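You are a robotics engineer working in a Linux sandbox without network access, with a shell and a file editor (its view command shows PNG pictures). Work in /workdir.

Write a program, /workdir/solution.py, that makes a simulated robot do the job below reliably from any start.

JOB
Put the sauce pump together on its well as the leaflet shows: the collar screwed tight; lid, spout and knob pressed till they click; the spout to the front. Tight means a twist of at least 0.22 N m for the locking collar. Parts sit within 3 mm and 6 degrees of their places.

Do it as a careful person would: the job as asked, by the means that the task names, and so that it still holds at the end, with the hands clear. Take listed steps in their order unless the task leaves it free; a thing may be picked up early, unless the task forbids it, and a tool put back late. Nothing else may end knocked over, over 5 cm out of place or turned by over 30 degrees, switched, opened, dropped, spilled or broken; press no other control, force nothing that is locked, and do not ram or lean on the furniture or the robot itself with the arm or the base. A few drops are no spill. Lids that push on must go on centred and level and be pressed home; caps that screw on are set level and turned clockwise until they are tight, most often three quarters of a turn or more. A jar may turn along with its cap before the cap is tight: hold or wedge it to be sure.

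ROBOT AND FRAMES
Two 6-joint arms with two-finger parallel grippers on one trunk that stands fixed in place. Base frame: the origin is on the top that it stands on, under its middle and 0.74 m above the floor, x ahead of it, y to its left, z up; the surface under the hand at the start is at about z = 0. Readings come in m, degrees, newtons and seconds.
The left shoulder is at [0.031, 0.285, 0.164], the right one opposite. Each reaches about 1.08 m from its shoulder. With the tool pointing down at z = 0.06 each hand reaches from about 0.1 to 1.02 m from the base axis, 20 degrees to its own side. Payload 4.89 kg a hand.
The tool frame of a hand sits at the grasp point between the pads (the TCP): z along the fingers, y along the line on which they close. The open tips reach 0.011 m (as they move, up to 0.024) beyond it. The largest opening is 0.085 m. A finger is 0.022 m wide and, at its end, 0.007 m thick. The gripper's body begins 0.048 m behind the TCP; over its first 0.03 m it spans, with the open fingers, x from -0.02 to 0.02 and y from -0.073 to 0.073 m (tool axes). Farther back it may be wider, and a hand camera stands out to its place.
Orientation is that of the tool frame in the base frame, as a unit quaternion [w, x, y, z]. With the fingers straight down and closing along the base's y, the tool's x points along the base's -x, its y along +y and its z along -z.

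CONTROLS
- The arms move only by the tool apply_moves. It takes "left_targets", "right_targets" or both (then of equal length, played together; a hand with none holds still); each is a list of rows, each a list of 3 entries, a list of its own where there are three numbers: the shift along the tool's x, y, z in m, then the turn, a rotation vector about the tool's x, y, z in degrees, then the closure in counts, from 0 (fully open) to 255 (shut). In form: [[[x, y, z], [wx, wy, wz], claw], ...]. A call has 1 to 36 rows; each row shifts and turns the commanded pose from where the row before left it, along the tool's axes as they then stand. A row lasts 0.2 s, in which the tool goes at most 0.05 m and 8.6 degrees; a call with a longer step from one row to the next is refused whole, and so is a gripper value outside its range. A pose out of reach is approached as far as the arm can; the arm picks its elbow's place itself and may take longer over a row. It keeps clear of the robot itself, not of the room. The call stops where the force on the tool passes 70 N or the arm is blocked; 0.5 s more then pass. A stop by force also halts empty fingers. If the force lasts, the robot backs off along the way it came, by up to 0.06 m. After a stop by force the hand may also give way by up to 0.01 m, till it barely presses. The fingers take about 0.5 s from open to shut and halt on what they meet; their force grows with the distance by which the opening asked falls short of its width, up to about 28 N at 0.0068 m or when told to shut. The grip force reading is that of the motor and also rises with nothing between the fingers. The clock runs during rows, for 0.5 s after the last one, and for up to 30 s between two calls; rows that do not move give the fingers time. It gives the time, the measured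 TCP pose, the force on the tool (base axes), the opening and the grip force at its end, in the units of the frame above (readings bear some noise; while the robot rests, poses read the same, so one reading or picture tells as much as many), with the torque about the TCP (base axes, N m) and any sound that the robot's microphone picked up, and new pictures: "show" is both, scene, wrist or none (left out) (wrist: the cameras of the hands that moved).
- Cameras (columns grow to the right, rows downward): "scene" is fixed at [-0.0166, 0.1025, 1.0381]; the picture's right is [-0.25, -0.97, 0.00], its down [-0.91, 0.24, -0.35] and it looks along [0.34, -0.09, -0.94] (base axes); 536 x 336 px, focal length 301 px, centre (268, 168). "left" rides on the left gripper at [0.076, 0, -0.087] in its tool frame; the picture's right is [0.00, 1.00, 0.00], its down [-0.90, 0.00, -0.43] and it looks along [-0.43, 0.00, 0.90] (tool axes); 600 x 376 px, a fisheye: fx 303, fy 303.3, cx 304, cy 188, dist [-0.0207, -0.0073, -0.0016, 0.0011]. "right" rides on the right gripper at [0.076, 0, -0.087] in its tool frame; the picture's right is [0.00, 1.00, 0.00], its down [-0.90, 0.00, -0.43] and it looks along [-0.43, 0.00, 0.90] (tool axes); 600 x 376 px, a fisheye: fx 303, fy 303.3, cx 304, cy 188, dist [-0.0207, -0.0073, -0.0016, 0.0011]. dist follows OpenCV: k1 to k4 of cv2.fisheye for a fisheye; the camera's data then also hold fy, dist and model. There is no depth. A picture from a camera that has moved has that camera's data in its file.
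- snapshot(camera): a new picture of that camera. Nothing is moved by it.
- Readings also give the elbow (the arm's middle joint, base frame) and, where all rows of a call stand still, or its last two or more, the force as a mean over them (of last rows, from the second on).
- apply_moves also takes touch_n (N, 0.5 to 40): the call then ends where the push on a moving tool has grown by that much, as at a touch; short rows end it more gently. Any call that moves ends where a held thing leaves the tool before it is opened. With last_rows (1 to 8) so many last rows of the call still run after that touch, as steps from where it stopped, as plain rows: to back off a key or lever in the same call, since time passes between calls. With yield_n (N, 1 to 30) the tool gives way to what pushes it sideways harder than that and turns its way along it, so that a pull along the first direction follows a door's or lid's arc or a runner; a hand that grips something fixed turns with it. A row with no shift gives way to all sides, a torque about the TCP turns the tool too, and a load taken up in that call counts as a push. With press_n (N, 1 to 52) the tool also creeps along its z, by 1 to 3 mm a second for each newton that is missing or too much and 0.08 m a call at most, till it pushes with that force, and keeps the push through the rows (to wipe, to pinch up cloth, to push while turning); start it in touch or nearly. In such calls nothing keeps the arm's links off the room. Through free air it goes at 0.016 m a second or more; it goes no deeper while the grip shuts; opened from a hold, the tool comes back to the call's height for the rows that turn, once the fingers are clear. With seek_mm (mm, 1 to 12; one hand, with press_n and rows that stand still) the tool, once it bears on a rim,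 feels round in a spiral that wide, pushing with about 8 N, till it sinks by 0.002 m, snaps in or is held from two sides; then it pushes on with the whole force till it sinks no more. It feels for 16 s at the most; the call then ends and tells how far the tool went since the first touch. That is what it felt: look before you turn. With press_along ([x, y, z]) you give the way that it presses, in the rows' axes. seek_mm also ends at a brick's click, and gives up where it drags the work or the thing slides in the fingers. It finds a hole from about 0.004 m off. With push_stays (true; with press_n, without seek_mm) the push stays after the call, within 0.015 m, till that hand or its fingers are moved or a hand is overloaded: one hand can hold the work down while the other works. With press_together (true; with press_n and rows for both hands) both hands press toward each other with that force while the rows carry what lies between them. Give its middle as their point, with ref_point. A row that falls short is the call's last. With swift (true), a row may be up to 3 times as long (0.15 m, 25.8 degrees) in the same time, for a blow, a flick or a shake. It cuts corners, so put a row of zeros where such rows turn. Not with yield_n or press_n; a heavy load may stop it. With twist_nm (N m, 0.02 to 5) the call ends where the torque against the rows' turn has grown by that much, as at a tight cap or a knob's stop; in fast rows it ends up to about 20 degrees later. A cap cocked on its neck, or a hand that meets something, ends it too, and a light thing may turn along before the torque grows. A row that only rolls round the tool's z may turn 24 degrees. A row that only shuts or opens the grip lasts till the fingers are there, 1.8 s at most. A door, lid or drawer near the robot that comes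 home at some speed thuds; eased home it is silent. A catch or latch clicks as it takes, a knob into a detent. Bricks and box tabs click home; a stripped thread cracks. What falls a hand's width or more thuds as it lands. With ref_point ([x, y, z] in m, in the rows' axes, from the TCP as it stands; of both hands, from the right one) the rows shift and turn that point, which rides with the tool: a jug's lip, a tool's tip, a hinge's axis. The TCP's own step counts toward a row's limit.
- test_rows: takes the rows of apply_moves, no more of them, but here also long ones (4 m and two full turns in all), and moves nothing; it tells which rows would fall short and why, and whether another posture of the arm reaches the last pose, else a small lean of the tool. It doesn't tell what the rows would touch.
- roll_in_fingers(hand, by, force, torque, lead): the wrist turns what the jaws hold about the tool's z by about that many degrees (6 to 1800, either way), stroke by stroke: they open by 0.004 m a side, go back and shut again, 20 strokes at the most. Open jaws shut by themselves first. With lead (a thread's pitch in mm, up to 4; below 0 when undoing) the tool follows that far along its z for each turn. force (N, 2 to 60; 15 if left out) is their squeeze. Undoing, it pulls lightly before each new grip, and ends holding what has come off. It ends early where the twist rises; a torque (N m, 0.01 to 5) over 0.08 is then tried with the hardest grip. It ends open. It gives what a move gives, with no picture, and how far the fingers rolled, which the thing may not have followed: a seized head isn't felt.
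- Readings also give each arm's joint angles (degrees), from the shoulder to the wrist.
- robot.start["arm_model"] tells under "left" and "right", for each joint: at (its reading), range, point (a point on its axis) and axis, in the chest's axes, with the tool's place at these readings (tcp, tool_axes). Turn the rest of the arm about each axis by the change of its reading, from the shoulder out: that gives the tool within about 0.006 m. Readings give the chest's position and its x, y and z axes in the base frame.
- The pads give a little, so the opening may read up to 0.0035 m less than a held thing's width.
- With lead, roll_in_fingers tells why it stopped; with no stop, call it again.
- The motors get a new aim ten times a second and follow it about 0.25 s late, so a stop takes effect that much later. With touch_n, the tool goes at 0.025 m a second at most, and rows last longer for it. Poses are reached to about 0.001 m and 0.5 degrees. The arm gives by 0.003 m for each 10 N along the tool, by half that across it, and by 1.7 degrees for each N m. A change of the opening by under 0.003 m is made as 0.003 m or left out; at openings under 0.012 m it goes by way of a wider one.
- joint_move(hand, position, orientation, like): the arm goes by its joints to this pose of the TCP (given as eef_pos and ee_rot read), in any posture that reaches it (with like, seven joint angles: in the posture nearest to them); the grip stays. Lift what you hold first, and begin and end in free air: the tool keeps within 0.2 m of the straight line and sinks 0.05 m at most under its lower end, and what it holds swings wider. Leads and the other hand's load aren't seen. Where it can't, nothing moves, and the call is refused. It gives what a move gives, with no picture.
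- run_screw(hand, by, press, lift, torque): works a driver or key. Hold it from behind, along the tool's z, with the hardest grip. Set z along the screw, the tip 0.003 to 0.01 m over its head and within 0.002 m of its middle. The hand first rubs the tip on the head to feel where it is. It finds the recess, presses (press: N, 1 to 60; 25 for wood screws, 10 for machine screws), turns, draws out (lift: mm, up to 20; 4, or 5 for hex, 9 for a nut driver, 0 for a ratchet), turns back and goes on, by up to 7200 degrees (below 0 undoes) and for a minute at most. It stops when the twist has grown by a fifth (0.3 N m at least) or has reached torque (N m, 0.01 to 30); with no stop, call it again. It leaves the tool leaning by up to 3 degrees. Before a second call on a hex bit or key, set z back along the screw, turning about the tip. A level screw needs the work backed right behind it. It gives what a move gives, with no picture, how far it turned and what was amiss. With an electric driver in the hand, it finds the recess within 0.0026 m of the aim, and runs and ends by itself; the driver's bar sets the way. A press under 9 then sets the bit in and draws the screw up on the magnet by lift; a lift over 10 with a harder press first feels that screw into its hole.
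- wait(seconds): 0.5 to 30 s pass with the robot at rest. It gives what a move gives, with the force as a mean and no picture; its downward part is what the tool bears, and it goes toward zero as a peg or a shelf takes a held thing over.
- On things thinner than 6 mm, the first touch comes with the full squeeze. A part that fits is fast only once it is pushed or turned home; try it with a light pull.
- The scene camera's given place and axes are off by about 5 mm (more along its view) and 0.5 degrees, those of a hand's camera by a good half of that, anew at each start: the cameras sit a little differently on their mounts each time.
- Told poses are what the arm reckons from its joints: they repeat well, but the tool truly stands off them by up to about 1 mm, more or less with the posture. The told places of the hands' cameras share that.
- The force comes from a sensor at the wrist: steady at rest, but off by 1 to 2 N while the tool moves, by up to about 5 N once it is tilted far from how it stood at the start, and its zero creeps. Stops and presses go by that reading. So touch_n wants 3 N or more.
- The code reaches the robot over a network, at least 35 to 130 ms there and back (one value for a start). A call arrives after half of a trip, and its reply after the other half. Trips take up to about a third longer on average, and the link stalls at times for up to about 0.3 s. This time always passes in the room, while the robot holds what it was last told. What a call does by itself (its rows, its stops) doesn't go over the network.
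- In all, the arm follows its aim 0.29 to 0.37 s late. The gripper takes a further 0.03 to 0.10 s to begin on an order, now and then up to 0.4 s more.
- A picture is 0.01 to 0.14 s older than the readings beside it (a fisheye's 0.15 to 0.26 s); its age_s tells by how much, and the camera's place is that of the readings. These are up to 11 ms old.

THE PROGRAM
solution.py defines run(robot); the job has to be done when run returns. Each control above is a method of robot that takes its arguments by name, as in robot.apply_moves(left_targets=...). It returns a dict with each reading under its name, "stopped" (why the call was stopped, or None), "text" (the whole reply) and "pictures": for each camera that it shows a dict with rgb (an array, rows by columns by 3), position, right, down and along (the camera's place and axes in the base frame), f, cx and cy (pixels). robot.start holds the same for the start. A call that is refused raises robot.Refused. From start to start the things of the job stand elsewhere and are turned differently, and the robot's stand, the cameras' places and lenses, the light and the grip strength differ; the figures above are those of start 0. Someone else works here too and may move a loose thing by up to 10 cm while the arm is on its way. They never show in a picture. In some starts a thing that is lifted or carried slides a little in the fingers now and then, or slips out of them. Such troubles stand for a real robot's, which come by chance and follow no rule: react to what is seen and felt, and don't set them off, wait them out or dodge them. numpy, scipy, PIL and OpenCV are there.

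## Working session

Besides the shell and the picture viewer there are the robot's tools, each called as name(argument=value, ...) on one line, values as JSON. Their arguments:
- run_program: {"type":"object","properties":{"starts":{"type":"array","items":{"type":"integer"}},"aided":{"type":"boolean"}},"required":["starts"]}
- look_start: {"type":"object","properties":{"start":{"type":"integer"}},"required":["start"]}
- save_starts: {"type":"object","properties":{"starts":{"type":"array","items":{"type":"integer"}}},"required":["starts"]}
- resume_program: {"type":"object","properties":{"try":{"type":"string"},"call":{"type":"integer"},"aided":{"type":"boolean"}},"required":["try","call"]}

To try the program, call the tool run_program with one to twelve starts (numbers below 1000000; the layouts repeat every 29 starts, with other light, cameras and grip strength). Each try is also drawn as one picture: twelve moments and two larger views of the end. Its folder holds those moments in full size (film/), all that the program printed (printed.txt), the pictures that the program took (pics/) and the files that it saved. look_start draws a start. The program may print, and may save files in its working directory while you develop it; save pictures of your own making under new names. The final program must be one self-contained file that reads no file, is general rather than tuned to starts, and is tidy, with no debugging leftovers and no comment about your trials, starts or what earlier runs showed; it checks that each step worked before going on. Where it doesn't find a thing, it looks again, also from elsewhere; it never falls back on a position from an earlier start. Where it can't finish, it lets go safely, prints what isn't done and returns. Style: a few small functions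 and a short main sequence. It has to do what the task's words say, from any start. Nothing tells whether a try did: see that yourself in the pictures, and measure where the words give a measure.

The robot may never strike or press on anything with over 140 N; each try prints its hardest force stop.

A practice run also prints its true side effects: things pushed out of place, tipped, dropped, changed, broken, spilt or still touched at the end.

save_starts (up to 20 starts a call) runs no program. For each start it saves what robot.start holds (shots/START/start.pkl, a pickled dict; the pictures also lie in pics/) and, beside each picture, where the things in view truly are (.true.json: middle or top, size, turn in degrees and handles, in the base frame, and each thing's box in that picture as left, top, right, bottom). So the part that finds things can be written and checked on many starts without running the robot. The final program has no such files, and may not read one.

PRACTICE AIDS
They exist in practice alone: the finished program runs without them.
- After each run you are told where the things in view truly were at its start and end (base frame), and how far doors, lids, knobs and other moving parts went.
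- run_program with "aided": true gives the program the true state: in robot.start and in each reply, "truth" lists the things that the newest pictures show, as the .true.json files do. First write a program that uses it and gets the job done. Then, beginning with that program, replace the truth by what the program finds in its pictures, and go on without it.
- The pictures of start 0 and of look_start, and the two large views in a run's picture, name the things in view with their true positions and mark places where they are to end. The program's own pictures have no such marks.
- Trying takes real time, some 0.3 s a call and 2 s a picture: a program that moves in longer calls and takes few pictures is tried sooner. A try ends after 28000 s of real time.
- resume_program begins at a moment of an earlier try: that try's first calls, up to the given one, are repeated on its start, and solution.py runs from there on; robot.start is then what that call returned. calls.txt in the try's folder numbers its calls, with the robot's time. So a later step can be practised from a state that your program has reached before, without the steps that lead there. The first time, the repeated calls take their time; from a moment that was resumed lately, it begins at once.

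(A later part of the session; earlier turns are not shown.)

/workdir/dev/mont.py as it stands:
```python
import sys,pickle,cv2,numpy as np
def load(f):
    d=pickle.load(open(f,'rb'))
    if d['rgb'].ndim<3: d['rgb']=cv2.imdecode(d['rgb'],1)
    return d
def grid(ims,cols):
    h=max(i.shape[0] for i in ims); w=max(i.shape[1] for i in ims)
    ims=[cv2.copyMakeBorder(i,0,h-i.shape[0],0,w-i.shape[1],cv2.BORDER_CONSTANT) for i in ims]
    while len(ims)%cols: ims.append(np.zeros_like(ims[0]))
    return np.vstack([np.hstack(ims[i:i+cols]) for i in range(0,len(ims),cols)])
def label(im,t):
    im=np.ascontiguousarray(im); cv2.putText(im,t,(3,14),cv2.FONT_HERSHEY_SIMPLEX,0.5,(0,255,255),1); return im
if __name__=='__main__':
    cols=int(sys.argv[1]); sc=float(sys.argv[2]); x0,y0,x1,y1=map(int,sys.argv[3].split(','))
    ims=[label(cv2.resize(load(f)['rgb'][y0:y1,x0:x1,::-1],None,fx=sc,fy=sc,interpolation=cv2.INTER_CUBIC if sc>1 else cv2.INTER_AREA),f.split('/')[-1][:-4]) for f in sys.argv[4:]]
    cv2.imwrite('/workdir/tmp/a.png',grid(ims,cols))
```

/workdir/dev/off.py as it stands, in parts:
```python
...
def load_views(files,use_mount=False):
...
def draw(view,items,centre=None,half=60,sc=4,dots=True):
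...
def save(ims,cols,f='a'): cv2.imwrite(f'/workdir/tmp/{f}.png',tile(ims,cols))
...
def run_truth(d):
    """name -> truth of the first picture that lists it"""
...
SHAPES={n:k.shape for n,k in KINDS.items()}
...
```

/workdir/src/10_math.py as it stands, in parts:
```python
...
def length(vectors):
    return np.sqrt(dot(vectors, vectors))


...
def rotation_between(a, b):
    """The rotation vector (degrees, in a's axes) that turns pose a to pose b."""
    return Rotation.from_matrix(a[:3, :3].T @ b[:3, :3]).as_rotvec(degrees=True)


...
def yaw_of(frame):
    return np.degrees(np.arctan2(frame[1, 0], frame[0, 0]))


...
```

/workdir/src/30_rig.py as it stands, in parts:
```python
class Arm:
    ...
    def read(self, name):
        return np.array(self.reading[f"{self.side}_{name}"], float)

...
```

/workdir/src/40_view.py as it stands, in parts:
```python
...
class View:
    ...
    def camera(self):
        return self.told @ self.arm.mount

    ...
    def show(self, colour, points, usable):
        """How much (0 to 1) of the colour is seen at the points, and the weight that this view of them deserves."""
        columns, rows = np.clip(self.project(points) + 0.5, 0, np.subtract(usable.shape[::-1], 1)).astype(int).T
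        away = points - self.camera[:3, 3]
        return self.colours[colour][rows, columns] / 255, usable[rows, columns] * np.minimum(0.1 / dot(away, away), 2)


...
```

```bash
cd /workdir && cat dev/exp_lib.py dev/e4.py dev/e5.py dev/e7.py dev/e8.py dev/e9.py; ls runs/025_start20; cat runs/025_start20/log.txt | tail -60
```

```text
import json, glob, os
FLOOR = dict(lid=0.013, barrel=0.083, ball=0.002, spring=0.032, plunger=0.085, collar=0.004, ring=0.002, spout=-0.002, knob=0.008)
def start_truth():
    s = int(os.getcwd().split('start')[-1].split('_')[0]); T = {}
    for k in (s % 29, s % 29 + 29):
        for f in glob.glob(f'/workdir/shots/{k}/pics/*.true.json'):
            for o in json.load(open(f))['things']: T[o['name'].split()[-1].replace('head', 'spout')] = o
    return T
def width_of(name): return 2 * SHAPES[name][0].half[0]
def counts(opening): return int(np.clip(255 * (1 - opening / 0.0853), 0, 255))
def set_claw(arm, claw):
    arm.claw = claw
    return arm.rows(arm.still(2))
def grip_pose(name, tilt, depth, floor=None):
    t = np.radians(tilt)
    h = (FLOOR[name] if floor is None else floor) + depth * np.cos(t) + 0.011 * abs(np.sin(t))
    return shift(z=h) @ turn(Y, tilt) @ DOWN @ shift(z=depth - tip_reach(width_of(name)))
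def put_in(arms, name, place):
    arms[0].obstacles[name] = [s.obstacle(place) for s in SHAPES[name]]
def room(arm, tools, openings, ignore=()):
    q = joints_for(arm.side, tools)
    return np.min([arm.clearance(q, hand_spheres(o), ignore) for o in openings], 0), q
def plan(arms, name, place, target, tilts=(0, -15, 15, -30, 30, -45, 45), yaws=range(0, 360, 15), put_yaws=range(0, 360, 15), depth=0.008):
    w = width_of(name)
    for tilt in tilts:
        g = grip_pose(name, tilt, depth); options = []
        for arm in arms:
            picks = np.array([place @ turn(Z, y) @ g for y in yaws])
            r, q = room(arm, picks, (w + 0.016, w + 0.002))
            r = np.minimum(r, room(arm, picks @ shift(z=-0.05), (w + 0.016,))[0])
            r = np.minimum(r, room(arm, shift(z=0.05) @ picks, (w + 0.002,), (name,))[0])
            for y, p, ri, qi in zip(yaws, picks, r, q):
                if ri < 0.0005: continue
                py = [y + k * 90 for k in range(4)] if name == 'lid' else put_yaws
                puts = np.array([target @ turn(Z, k) @ g for k in py])
                r2, q2 = room(arm, puts, (w + 0.002,), (name, 'stack'))
                r2 = np.minimum(r2, room(arm, shift(z=0.1) @ puts, (w + 0.002,), (name, 'stack'))[0])
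                for pp, rj, qj in zip(puts, r2, q2):
                    if rj > 0.0005: options.append((np.abs((qi - qj) / 100).sum() + np.abs((qi - arm.joints) / 200).sum() + abs(qi[5]) / 200 + abs(qj[5]) / 200 - 100 * min(ri, rj, 0.01), arm, p, pp))
        for _, arm, p, pp in sorted(options, key=lambda o: o[0])[:6]:
            if arm.way_to(p @ shift(z=-0.05), [p]) is not None:
                print('plan', name, arm.side, tilt)
                return arm, p, pp, g
    raise Trouble('no plan ' + name)
def load_spheres(name, held):
    out = []
    for s in SHAPES[name]:
        if s.kind == 'box':
            pts = [(x, y, s.low + 0.005, 0.01) for x in np.linspace(-1, 1, 5) * (s.half[0] - .005) for y in np.linspace(-1, 1, 5) * (s.half[1] - .005)]
        else:
            pts = [(0, 0, z, s.half[0]) for z in np.linspace(s.low + min(s.half[0], (s.high - s.low) / 2), s.high - min(s.half[0], (s.high - s.low) / 2), 1 + int((s.high - s.low) / s.half[0]))]
        pts = np.array(pts); out.append(np.c_[mapped(held @ s.frame, pts[:, :3]), pts[:, 3]])
    return np.vstack(out)
def say(tag, arm, reply):
    extra = [l for l in reply['text'].split('\n') if not l.split(":")[0].strip().startswith(("left", "right", "time", "chest")) and l.strip()]
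    print(tag, 'tcp', arm.tool[:3, 3], 'F', arm.read('force').round(1), 'T', arm.read('torque').round(2), 'open', arm.opening, '|', ' / '.join(extra)[:300])
def snap(arm, tag):
    REC['tag'] = tag
    return take_view(arm)
def refine(arms, name, place, distance=0.17):
    vs = []; REC['tag'] = name
    for sl in (15, 40):
        v = look_at(arms, mapped(place, np.array([[0, 0, SHAPES[name][0].high * .7]]))[0], distance, sl, vs, 90)
        if v: vs.append(v)
    lying = tilt_of(place) > 10
    new, sc = fit(SHAPES[name], place, vs, (.002, .002, .0005, .03 * lying + 1e-4, .03 * lying + 1e-4, .03))
    print('refine', name, (new - place)[:3, 3] * 1000, round(sc, 2))
    return new
def pick(arms, name, place, target, **k):
    arm, p, pp, g = plan(arms, name, place, target, **k)
    w = width_of(name)
    set_claw(arm, counts(w + 0.016)); print('claw', arm.claw, arm.opening)
    arm.travel(p @ shift(z=-0.05), [p])
    say('down', arm, arm.follow(line(arm.tool, p, 0.012), rest=2))
    say('grip', arm, set_claw(arm, 255))
    del arm.obstacles[name]
    say('lift', arm, arm.follow(line(arm.tool, shift(z=0.06) @ arm.tool, 0.015), rest=3))
    arm.load = load_spheres(name, inverse(p) @ place)
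    snap(arm, name + '_held')
    return arm, pp
def lower(arm, by, touch=4, step=0.003):
    r = arm.follow(line(arm.tool, shift(z=-by) @ arm.tool, step), touch_n=touch)
    say('lower', arm, r); return r
def press(arm, force, rows=8, **k):
    r = arm.rows(arm.still(rows), press_n=force, press_along=(-arm.tool[2, :3]).tolist(), **k)
    say(f'press{force}', arm, r); return r
def release(arm, name, up=0.08):
    say('open', arm, set_claw(arm, counts(width_of(name) + 0.014))); arm.load = np.empty((0, 4))
    arm.follow(line(arm.tool, shift(z=up) @ arm.tool, 0.015), rest=2)
def setup(robot, done=()):
    arms = make_arms(robot); ob = arms[0].obstacles
    T = start_truth(); L = T['leaflet']
    Lp = shift(*L["centre"][:2]) @ turn(Z, L["yaw"] + 90); ob["leaflet"] = [block(Lp @ shift(-0.0955, 0, 0.005) @ turn(Y, 30) @ shift(0.03, 0, 0.15), 0.035, 0.215, 0.155)]
    P = {n: shift(*o['centre'][:2], o['foot_top_z'][0]) @ turn(Z, o['yaw']) for n, o in T.items() if n in SHAPES}
    P['spout'] = shift(*T['spout']['centre']) @ turn(Z, T['spout']['yaw']) @ turn(Y, 6) @ turn(X, 90) @ shift(-.0425, 0, -.0215)
    P['well'] = shift(0.308, 0, 0)
    for n, p in P.items():
        if n not in done: put_in(arms, n, p)
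    ob['boards'] = [block(shift(.184, .236, 0.004) @ turn(Z, -58), .12, .035, .004), block(shift(.253, -.26, 0.004) @ turn(Z, -90), .125, .035, .004),
                    block(shift(.253, -.35, 0.011), .0064, .0064, .011, .0064)]
    M = pickle.load(open('/workdir/tmp/mount0.pkl', 'rb'))
    for a in arms: a.mount = M[a.side]
    return arms, P
def watch(arms, point, tag, slant=60, d=0.17):
    REC['tag'] = tag
    return look_at(arms, np.array(point), d, slant)
def tr(arm, name):
    r = arm.call('snapshot', camera=arm.side)
    return [(o['centre'], o['yaw'], o['tilt'], o['foot_top_z']) for o in r['truth'] if name in o['name']]
def run(robot):
    arms, P = setup(robot, done=('lid', 'barrel', 'ball', 'spring', 'plunger')); W = P['well']; ob = arms[0].obstacles
    for a in arms: a.claw = counts(a.opening)
    arm = arms[1]
    say('up', arm, arm.follow([shift(z=0.002) @ arm.tool], rest=2))
    for k in range(4):
        set_claw(arm, counts(0.062)); back = -150 - arm.joints[5]
        arm.rows([[[0, 0, 0], [0, 0, back / 14], arm.claw]] * 14 + arm.still(1)); say('regrip', arm, set_claw(arm, 255))
        for i in range(5):
            r = arm.rows([[[0, 0, 0], [0, 0, 15], 255]] * 4 + arm.still(2), twist_nm=0.3)
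            say(f'turn {arm.joints[5]}', arm, r)
            if r['stopped']: break
        print(tr(arm, 'collar'))
        if r['stopped']: break
    for i in range(5):
        r = arm.rows([[[0, 0, 0], [0, 0, 4], 255]] + arm.still(3))
        say(f'more {arm.joints[5]}', arm, r)
    print(tr(arm, 'collar'))
def tr(arm, *names):
    REC['tag'] = 'tr'; take_view(arm); r = arm.reading
    return [(o['name'], o['centre'], o['yaw'], o['tilt'], o['foot_top_z']) for o in r['truth'] if any(n in o['name'] for n in names)]
def run(robot):
    arms, P = setup(robot, done=('lid', 'barrel', 'ball', 'spring', 'plunger', 'collar')); W = P['well']; ob = arms[0].obstacles
    for a in arms: a.claw = counts(a.opening)
    release(arms[1], 'collar', 0.09)
    put_in(arms, 'lid', W @ shift(z=0.092)); put_in(arms, 'collar', W @ shift(z=0.115)); put_in(arms, 'plunger', W @ shift(z=0.0985))
    ob['stack'] = ob.pop('plunger')
    name = 'ring'; P[name] = refine(arms, name, P[name]); put_in(arms, name, P[name])
    arm, pp = pick(arms, name, P[name], W @ shift(z=0.14))
    arm.travel(shift(z=0.075) @ pp, [pp]); snap(arm, name + '_over'); print('seat', pp[2, 3])
    lower(arm, 0.08, touch=3); release(arm, name, 0.075); put_in(arms, 'ring', W @ shift(z=0.14))
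    name = 'spout'; P[name] = refine(arms, name, P[name]); put_in(arms, name, P[name]); FLOOR[name] = -0.004
    arm, pp = pick(arms, name, P[name], W @ shift(z=0.185), tilts=(90, -90, 75, -75), yaws=(90, 270), put_yaws=range(0, 360, 15), depth=0.008)
    arm.travel(shift(z=0.03) @ pp, [pp]); snap(arm, name + '_over'); print('bottom at rod top', pp[2, 3] + 0.0185, arm.joints, arm.tool)
    print(tr(arm, 'spout'))
    watch([arm.other], (0.308, 0, 0.21), 'spout_over', 75, 0.17)
    lower(arm, 0.05, touch=3); print(tr(arm.other, 'spout', 'plunger'))
def tr(arm, *names):
    REC['tag'] = 'tr'; take_view(arm); r = arm.reading
    return [(o['name'], o['centre'], o['yaw'], o['tilt'], o['foot_top_z']) for o in r['truth'] if any(n in o['name'] for n in names)]
def run(robot):
    arms, P = setup(robot, done=('lid', 'barrel', 'ball', 'spring', 'plunger', 'collar', 'ring', 'spout')); W = P['well']; ob = arms[0].obstacles
    for a in arms: a.claw = counts(a.opening)
    arm = arms[0]; arm.claw = 255; name = 'spout'
    for i in range(7):
        say('step', arm, arm.follow([shift(z=-0.002) @ arm.tool], rest=3))
        if i % 2: print(tr(arm, 'spout', 'plunger'))
    for f in (10, 15, 20, 25):
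        r = press(arm, f); print(tr(arm, 'spout', 'plunger'))
        if 'snap' in r['text']: break
    say('open', arm, set_claw(arm, counts(0.044))); arm.load = np.empty((0, 4))
    arm.follow(line(arm.tool, arm.tool @ shift(z=-0.05), 0.015), rest=2); print(tr(arm, 'spout', 'plunger'))
def tr(arm, *names):
    REC['tag'] = 'tr'; take_view(arm); r = arm.reading
    return [(o['name'], o['centre'], o['yaw'], o['tilt'], o['foot_top_z']) for o in r['truth'] if any(n in o['name'] for n in names)]
def run(robot):
    arms, P = setup(robot, done=('lid', 'barrel', 'ball', 'spring', 'plunger', 'collar', 'ring', 'spout')); W = P['well']; ob = arms[0].obstacles
    for a in arms: a.claw = counts(a.opening)
    put_in(arms, 'lid', W @ shift(z=0.092)); put_in(arms, 'collar', W @ shift(z=0.115)); put_in(arms, 'plunger', W @ shift(z=0.0985)); put_in(arms, 'ring', W @ shift(z=0.14))
    name = 'spout'; S = W @ shift(z=0.188) @ turn(Z, -150); put_in(arms, name, S); FLOOR[name] = 0.012
    arm, p, pp, g = plan(arms, name, S, S, tilts=(0,), yaws=(0, 180), put_yaws=(0,180))
    set_claw(arm, counts(0.044)); arm.travel(p @ shift(z=-0.05), [p])
    say('down', arm, arm.follow(line(arm.tool, p, 0.012), rest=2)); say('grip', arm, set_claw(arm, 255))
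    for i in range(3):
        say('turn', arm, arm.rows([[[0, 0, 0], [0, 0, 5], 255]] * 2 + arm.still(2))); print(tr(arm, 'spout', 'plunger'))
    release(arm, name, 0.04); print(tr(arm, 'spout', 'plunger'))
    S = W @ shift(z=0.188) @ turn(Z, 180); put_in(arms, name, S)
    name = 'knob'; P[name] = refine(arms, name, P[name]); put_in(arms, name, P[name])
    arm, pp = pick(arms, name, P[name], W @ shift(z=0.222))
    arm.travel(shift(z=0.02) @ pp, [pp]); snap(arm, name + '_over'); print('seat', pp[2, 3])
    lower(arm, 0.025, touch=3); print(tr(arm, 'spout', 'knob'))
    for i in range(8):
        r = arm.follow([shift(z=-0.002) @ arm.tool], rest=3); say('step', arm, r)
        if i % 2: print(tr(arm, 'spout', 'knob'))
        if 'snap' in r['text']: break
    press(arm, 12); release(arm, name, 0.04)
    watch(arms, (0.308, 0, 0.22), 'knob_in', 65, 0.2)
def tr(arm, *names):
    REC['tag'] = 'tr'; take_view(arm); r = arm.reading
    return [(o['centre'], o['tilt']) for o in r['truth'] if any(n in o['name'] for n in names)]
def run(robot):
    arms = make_arms(robot)
    arm = max(arms, key=lambda a: a.read('grip_force')); arm.claw = 255
    name, depth = {0.04: ('barrel', 0.03), 0.01: ('plunger', 0.03), 0.05: ('collar', 0.1), 0.03: ('ring', 0.03)}[round(arm.opening, 2)]
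    home = arm.tool
    for d in (0.001 * Y, 0.002 * Y, 0.002 * X, -0.0035 * Y, -0.0035 * X):
        arm.follow([home @ shift(*d)], rest=2); z0 = arm.tool[2, 3]
        r = arm.follow(line(arm.tool, shift(z=-depth) @ arm.tool, 0.003), touch_n=4)
        print(d * 1000, 'went', round((z0 - arm.tool[2, 3]) * 1000, 1), arm.read('force'), bool(r['stopped']), tr(arm, name))
        if r['stopped']:
            r = arm.rows(arm.still(4), press_n=8, seek_mm=4)
            print('  seek', round((z0 - arm.tool[2, 3]) * 1000, 1), (inverse(home) @ arm.tool)[:2, 3] * 1000, arm.read('force'), str(r['stopped'])[:150], tr(arm, name))
        arm.follow(line(arm.tool, shift(z=home[2, 3] - arm.tool[2, 3]) @ arm.tool, 0.01), rest=2)
bench.pkl
calls.txt
film
film.png
found06.pkl
found17.pkl
found20.pkl
found23.pkl
found26.pkl
found29.pkl
found32.pkl
found35.pkl
found38.pkl
log.txt
pics
printed.txt
solution.py
v001_survey.pkl
v002_survey.pkl
v003_survey.pkl
v004_survey.pkl
v005_survey.pkl
v006_survey.pkl
v007_survey.pkl
v008_survey.pkl
v009_survey.pkl
v010_survey.pkl
v011_survey.pkl
v012_survey.pkl
v013_survey.pkl
v014_survey.pkl
v015_survey.pkl
v016_survey.pkl
v017_survey.pkl
v018_survey.pkl
v019_survey.pkl
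v020_survey.pkl
v021_survey.pkl
v022_survey.pkl
v023_survey.pkl
v024_survey.pkl
v025_survey.pkl
v026_survey.pkl
v027_survey.pkl
v028_survey.pkl
v029_survey.pkl
v030_survey.pkl
v031_survey.pkl
v032_survey.pkl
v033_survey.pkl
v034_survey.pkl
v035_survey.pkl
v036_survey.pkl
v037_survey.pkl
v038_survey.pkl
  119 view v014_survey right
  129   #27 r apply {'right_targets': 30} tcp [ 0.4554 -0.4924  0.3623] F [0.2 0.4 0.3] Tz 0.0 o 0.085 | 
  131 view v015_survey right
  139   #29 r apply {'right_targets': 18} tcp [ 0.4023 -0.5891  0.2843] F [-0.1  0.6  0.4] Tz 0.01 o 0.085 | 
  141 view v016_survey right
  147   #31 r apply {'right_targets': 8} tcp [ 0.2715 -0.5879  0.3293] F [ 0.5 -0.1 -0.2] Tz 0.01 o 0.085 | 
  149 view v017_survey right
  173 found 17 {'leaflet': 0.6, 'well': 0.51, 'board': 0.68, 'other board': 0.6, 'lid': 0.64, 'knob': 0.74, 'ring': 0.51, 'collar': 0.54, 'barrel': 0.45, 'spout': 0.17, 'plunger': 0.43, 'spring': 0.46, 'ball': 0.26}
  211   #33 r apply {'right_targets': 16} tcp [ 0.261  -0.1629  0.2936] F [0.1 0.2 0.3] Tz 0.0 o 0.085 | 
  212 view v018_survey right
  234   #35 l apply {'left_targets': 15} tcp [0.4805 0.3116 0.2804] F [-0.8  0.7  1. ] Tz -0.02 o 0.085 | 
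  236 view v019_survey left
  259   #37 l apply {'left_targets': 27} tcp [0.3982 0.3271 0.2618] F [ 0.6  0.3 -0.6] Tz -0.01 o 0.085 | 
  261 view v020_survey left
  283 found 20 {'leaflet': 0.54, 'well': 0.51, 'board': 0.66, 'other board': 0.59, 'lid': 0.64, 'knob': 0.77, 'ring': 0.49, 'collar': 0.55, 'barrel': 0.45, 'spout': 0.17, 'plunger': 0.35, 'spring': 0.45, 'ball': 0.27}
  316   #39 r apply {'right_targets': 12} tcp [ 0.1629 -0.1949  0.2809] F [0.1 0.3 0.3] Tz 0.02 o 0.085 | 
  318 view v021_survey right
  341   #41 r apply {'right_targets': 15} tcp [ 0.2561 -0.5695  0.3088] F [-0.2  0.9  0.7] Tz 0.0 o 0.085 | 
  344 view v022_survey right
  369   #43 r apply {'right_targets': 27} tcp [ 0.3236 -0.5747  0.2385] F [-0.7  0.2  0.6] Tz 0.01 o 0.085 | 
  372 view v023_survey right
  396 found 23 {'leaflet': 0.54, 'well': 0.51, 'board': 0.66, 'other board': 0.59, 'lid': 0.64, 'knob': 0.8, 'ring': 0.49, 'collar': 0.61, 'barrel': 0.45, 'spout': 0.17, 'plunger': 0.35, 'spring': 0.45, 'ball': 0.27}
  435   #45 l apply {'left_targets': 5} tcp [0.3096 0.3314 0.2581] F [ 0.8  0.  -0.9] Tz -0.02 o 0.085 | 
  437 view v024_survey left
  464   #47 l apply {'left_targets': 19} tcp [0.2922 0.3738 0.2455] F [0.1 0.5 0.4] Tz -0.03 o 0.085 | 
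  466 view v025_survey left
  485   #49 l apply {'left_targets': 13} tcp [0.1372 0.0687 0.2656] F [ 0.3  0.1 -0.6] Tz -0.02 o 0.085 | 
  487 view v026_survey left
  513 found 26 {'leaflet': 0.54, 'well': 0.51, 'board': 0.7, 'other board': 0.65, 'lid': 0.64, 'knob': 0.72, 'ring': 0.48, 'collar': 0.61, 'barrel': 0.44, 'spout': 0.17, 'plunger': 0.36, 'spring': 0.46, 'ball': 0.27}
  557   #51 r apply {'right_targets': 36} tcp [ 0.2985 -0.6635  0.2327] F [ 0.   0.2 -0.6] Tz 0.01 o 0.085 | 
  560   #52 r apply {'right_targets': 14} tcp [ 0.286  -0.6931  0.2283] F [0.4 0.6 0.2] Tz 0.02 o 0.085 | 
  562 view v027_survey right
  586   #54 l apply {'left_targets': 30} tcp [ 0.1595 -0.064   0.3306] F [ 0.   0.4 -0.6] Tz -0.01 o 0.085 | 
  588 view v028_survey left
  626   #56 l apply {'left_targets': 25} tcp [0.5556 0.4263 0.2813] F [-0.1  0.1  0.3] Tz -0.04 o 0.085 | 
  629 view v029_survey left
  657 found 29 {'leaflet': 0.54, 'well': 0.52, 'board': 0.69, 'other board': 0.65, 'lid': 0.63, 'knob': 0.71, 'ring': 0.48, 'collar': 0.61, 'barrel': 0.44, 'spout': 0.17, 'plunger': 0.35, 'spring': 0.46, 'ball': 0.27}
  697   #58 r apply {'right_targets': 13} tcp [ 0.4284 -0.4418  0.2685] F [ 0.   0.1 -0.6] Tz 0.0 o 0.085 | 
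  699 view v030_survey right
  726   #60 l apply {'left_targets': 15} tcp [0.1431 0.2882 0.3193] F [-0.6  0.   0.4] Tz -0.02 o 0.085 | 
  727 view v031_survey left
  764   #62 r apply {'right_targets': 20} tcp [ 0.3088 -0.166   0.2284] F [0.3 0.3 0.2] Tz 0.0 o 0.085 | 
  766 view v032_survey right
  794 found 32 {'leaflet': 0.54, 'well': 0.51, 'board': 0.7, 'other board': 0.65, 'lid': 0.67, 'knob': 0.79, 'ring': 0.48, 'collar': 0.65, 'barrel': 0.44, 'spout': 0.17, 'plunger': 0.34, 'spring': 0.46, 'ball': 0.26}
  840   #64 r apply {'right_targets': 20} tcp [0.3652 0.3882 0.3007] F [ 0.6 -0.2 -0.1] Tz 0.02 o 0.085 | 
  842 view v033_survey right
  853   #66 r apply {'right_targets': 6} tcp [0.4274 0.429  0.2623] F [ 0.3 -0.2 -0.4] Tz 0.0 o 0.085 | 
  854 view v034_survey right
  870   #68 r apply {'right_targets': 14} tcp [0.3501 0.3682 0.3046] F [ 1.   0.1 -0.2] Tz 0.02 o 0.085 | 
  872 view v035_survey right
  903 found 35 {'leaflet': 0.51, 'well': 0.52, 'board': 0.7, 'other board': 0.65, 'lid': 0.67, 'knob': 0.8, 'ring': 0.49, 'collar': 0.65, 'barrel': 0.45, 'spout': 0.28, 'plunger': 0.29, 'spring': 0.39, 'ball': 0.36}
  940   #70 r apply {'right_targets': 36} tcp [0.3152 0.3182 0.3365] F [ 0.3  0.8 -0.3] Tz 0.01 o 0.085 | 
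  942   #71 r apply {'right_targets': 4} tcp [0.3137 0.3152 0.3381] F [0.4 0.4 0.2] Tz 0.01 o 0.085 | 
  943 view v036_survey right
  957   #73 r apply {'right_targets': 36} tcp [ 0.3799 -0.6217  0.4188] F [0.8 1.2 0.2] Tz 0.01 o 0.085 | 
  961   #74 r apply {'right_targets': 11} tcp [ 0.1974 -0.6471  0.2389] F [-0.3  0.3  0.4] Tz 0.02 o 0.085 | 
  962 view v037_survey right
  996   #76 l apply {'left_targets': 12} tcp [0.2104 0.2951 0.3022] F [-0.9  0.5  0.4] Tz -0.06 o 0.085 | 
  998 view v038_survey left
 1034 found 38 {'leaflet': 0.52, 'well': 0.52, 'board': 0.7, 'other board': 0.65, 'lid': 0.67, 'knob': 0.8, 'ring': 0.49, 'collar': 0.66, 'barrel': 0.45, 'spout': 0.28, 'plunger': 0.3, 'spring': 0.39, 'ball': 0.36}
```

```bash
cd /workdir && cat > dev/t21.py <<'EOF'
exec(open('/workdir/dev/off.py').read())
d=sys.argv[1]
fs=sorted(glob.glob(d+'/v*.pkl'))[6:14]
places,table,A=pickle.load(open(d+'/bench.pkl','rb'))
P6=pickle.load(open(d+'/found06.pkl','rb'))
print(P6[1]); print('well6',P6[0]['well'][:3,3],yaw_of(P6[0]['well']))
for m,w,j in A: print(m[:3,3],rotation_between(np.eye(4),m),w[:3,3],yaw_of(w))
T=run_truth(d); print(T['well'])
V=load_views(fs)
save([draw(v,[(SHAPES['well'],P6[0]['well'])],sc=1) for v in V],3)
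EOF
python3 dev/t21.py runs/025_start20
```

```text
{'leaflet': np.float64(0.5709810106382558), 'well': np.float64(0.5408393046770698), 'board': np.float64(0.7239714760418123), 'other board': np.float64(0.6662194159672946), 'lid': np.float64(0.5747693407559457), 'knob': np.float64(0.5442547808889571), 'ring': np.float64(0.5991149288408512), 'collar': np.float64(0.5054456876767056), 'barrel': np.float64(0.4954888456567422), 'spout': np.float64(0.22749833739507017), 'plunger': np.float64(0.3794027467649249), 'spring': np.float64(0.44365535419890506), 'ball': np.float64(0.31003634618241344)}
well6 [0.3082 0.2549 0.0007] 0.404724460306514
[0.0023 0.0075 0.001 ] [1.642  0.2687 0.0617] [ 0.3075  0.2536 -0.0001] 0.04158154775458283
[-0.0028  0.0012 -0.007 ] [ 0.2887 -0.2839 -0.0155] [0.3093 0.2501 0.0008] 0.005165600518909489Traceback (most recent call last):
  File "/workdir/dev/t21.py", line 8, in <module>
    T=run_truth(d); print(T['well'])
                          ~^^^^^^^^
KeyError: 'well'
```

View /workdir/tmp/a.png

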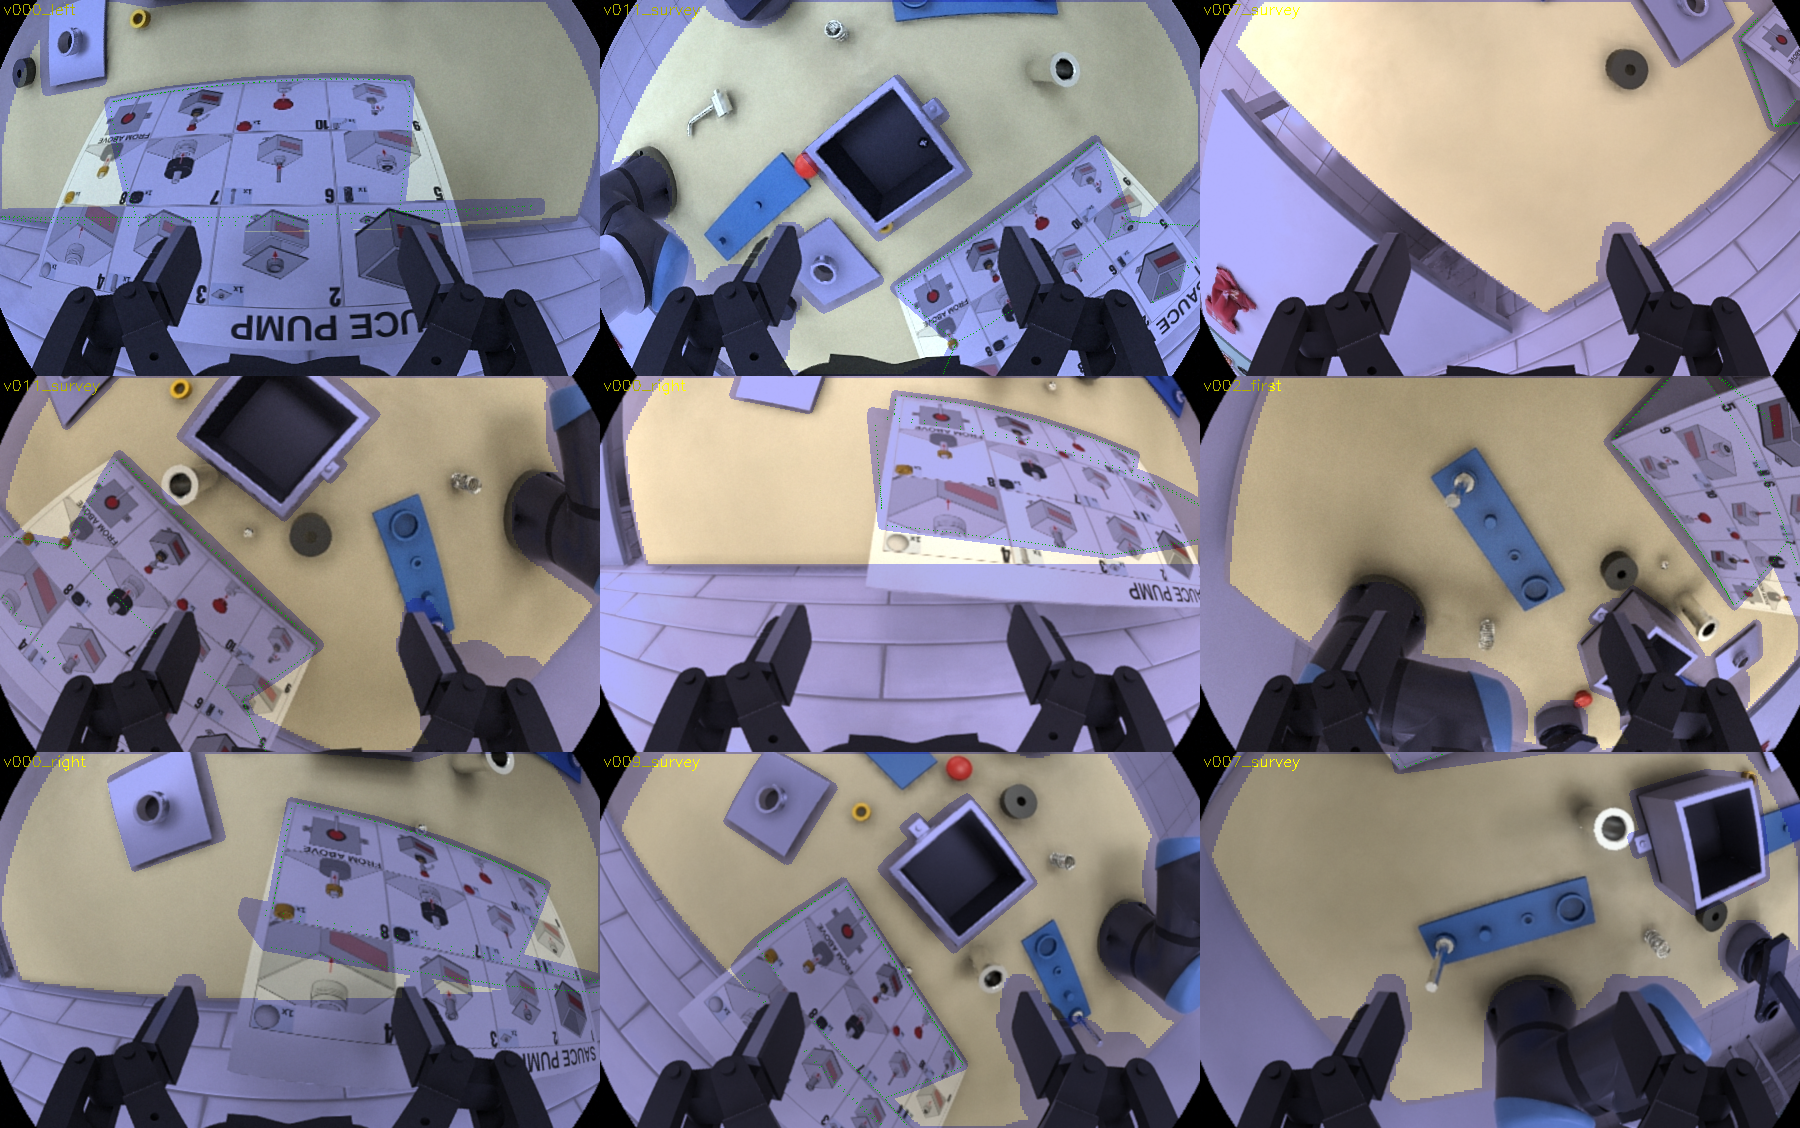

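```bash
cd /workdir && sed -i '/run_truth/d' dev/t21.py && python3 dev/t21.py runs/025_start20 | tail -3; for s in 16 27; do python3 - <<EOF
exec(open('/workdir/dev/off.py').read())
places,table,A=pickle.load(open('runs/025_start$s/bench.pkl','rb'))
for m,w,j in A: print(m[:3,3],rotation_between(np.eye(4),m),w[:3,3],yaw_of(w))
EOF
done
```

```text
well6 [0.3082 0.2549 0.0007] 0.404724460306514
[0.0023 0.0075 0.001 ] [1.642  0.2687 0.0617] [ 0.3075  0.2536 -0.0001] 0.04158154775458283
[-0.0028  0.0012 -0.007 ] [ 0.2887 -0.2839 -0.0155] [0.3093 0.2501 0.0008] 0.005165600518909489
[-0.002   0.0056 -0.0004] [0.3325 0.1407 0.5506] [ 0.2583 -0.1996  0.0001] -0.13592489803122582
[-0.0001  0.0024 -0.0039] [ 0.1604  0.1463 -0.1571] [ 0.258  -0.2002  0.0001] 0.2824968571950631
[ 0.0015 -0.002  -0.0061] [-0.2178  0.1222  0.0321] [0.3085 0.1502 0.0006] 0.07055429618903092
[ 0.0005 -0.0008 -0.0014] [-0.1441 -0.1513  0.0771] [0.308  0.15   0.0001] -0.047185065651101116
```

View /workdir/tmp/a.png

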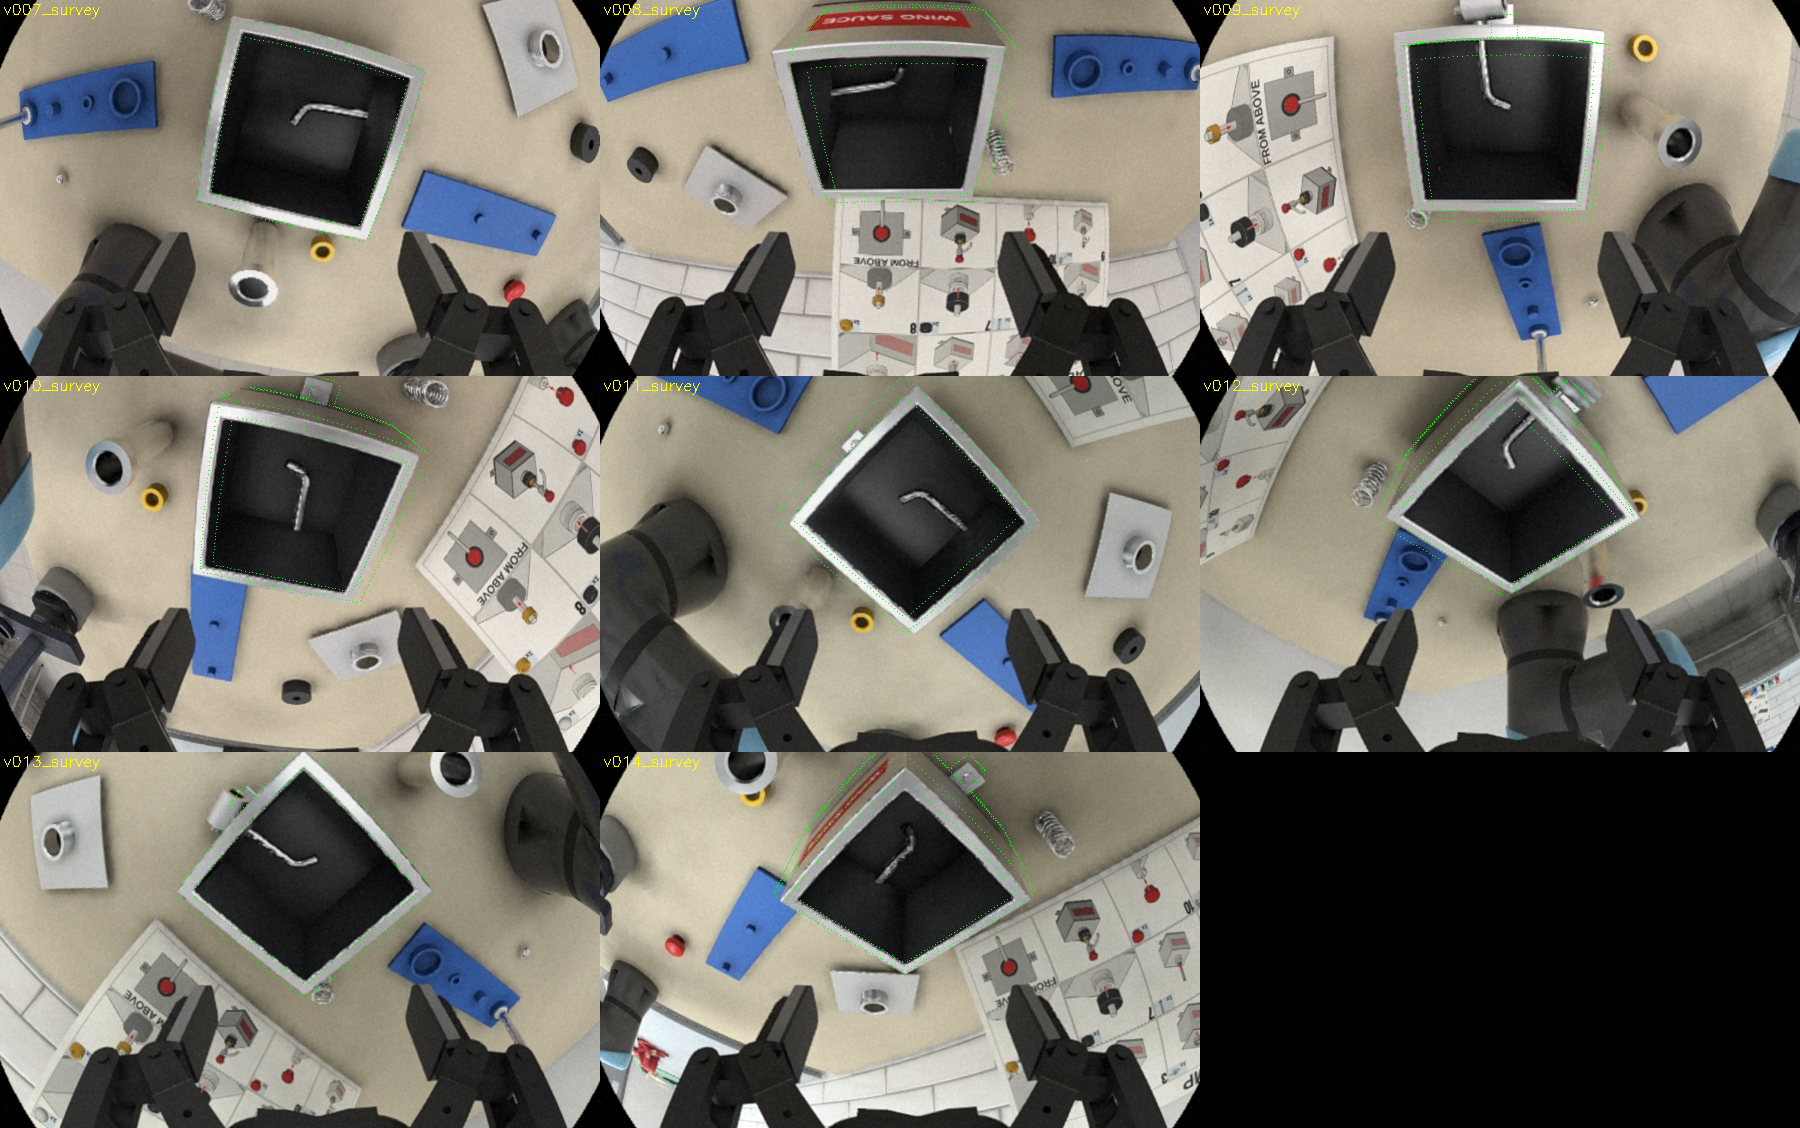

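```bash
cd /workdir && cat > dev/t22.py <<'EOF'
exec(open('/workdir/dev/off.py').read())
ims=[]
for d in ('runs/025_start20','runs/021_start7'):
    T=run_truth(d); print(T['spout'])
    V=load_views(sorted(glob.glob(d+'/v*.pkl')))
    c=np.array(T['spout']['centre'])
    ok=[(length(v.camera[:3,3]-c),i) for i,v in enumerate(V) if v.show('grey',c[None],v.free)[1][0]>0]
    for _,i in sorted(ok)[:8]: ims.append(draw(V[i],[],c,70,3))
save(ims,4)
EOF
python3 dev/t22.py
```

```text
{'name': 'spout head', 'centre': [0.32, 0.208, 0.015], 'size': [0.028, 0.113, 0.043], 'yaw': 16.0, 'tilt': 102, 'foot_top_z': [-0.005, 0.035]}
{'name': 'spout head', 'centre': [0.115, 0.037, 0.01], 'size': [0.028, 0.113, 0.043], 'yaw': 160.0, 'tilt': 98, 'foot_top_z': [-0.013, 0.034]}
```

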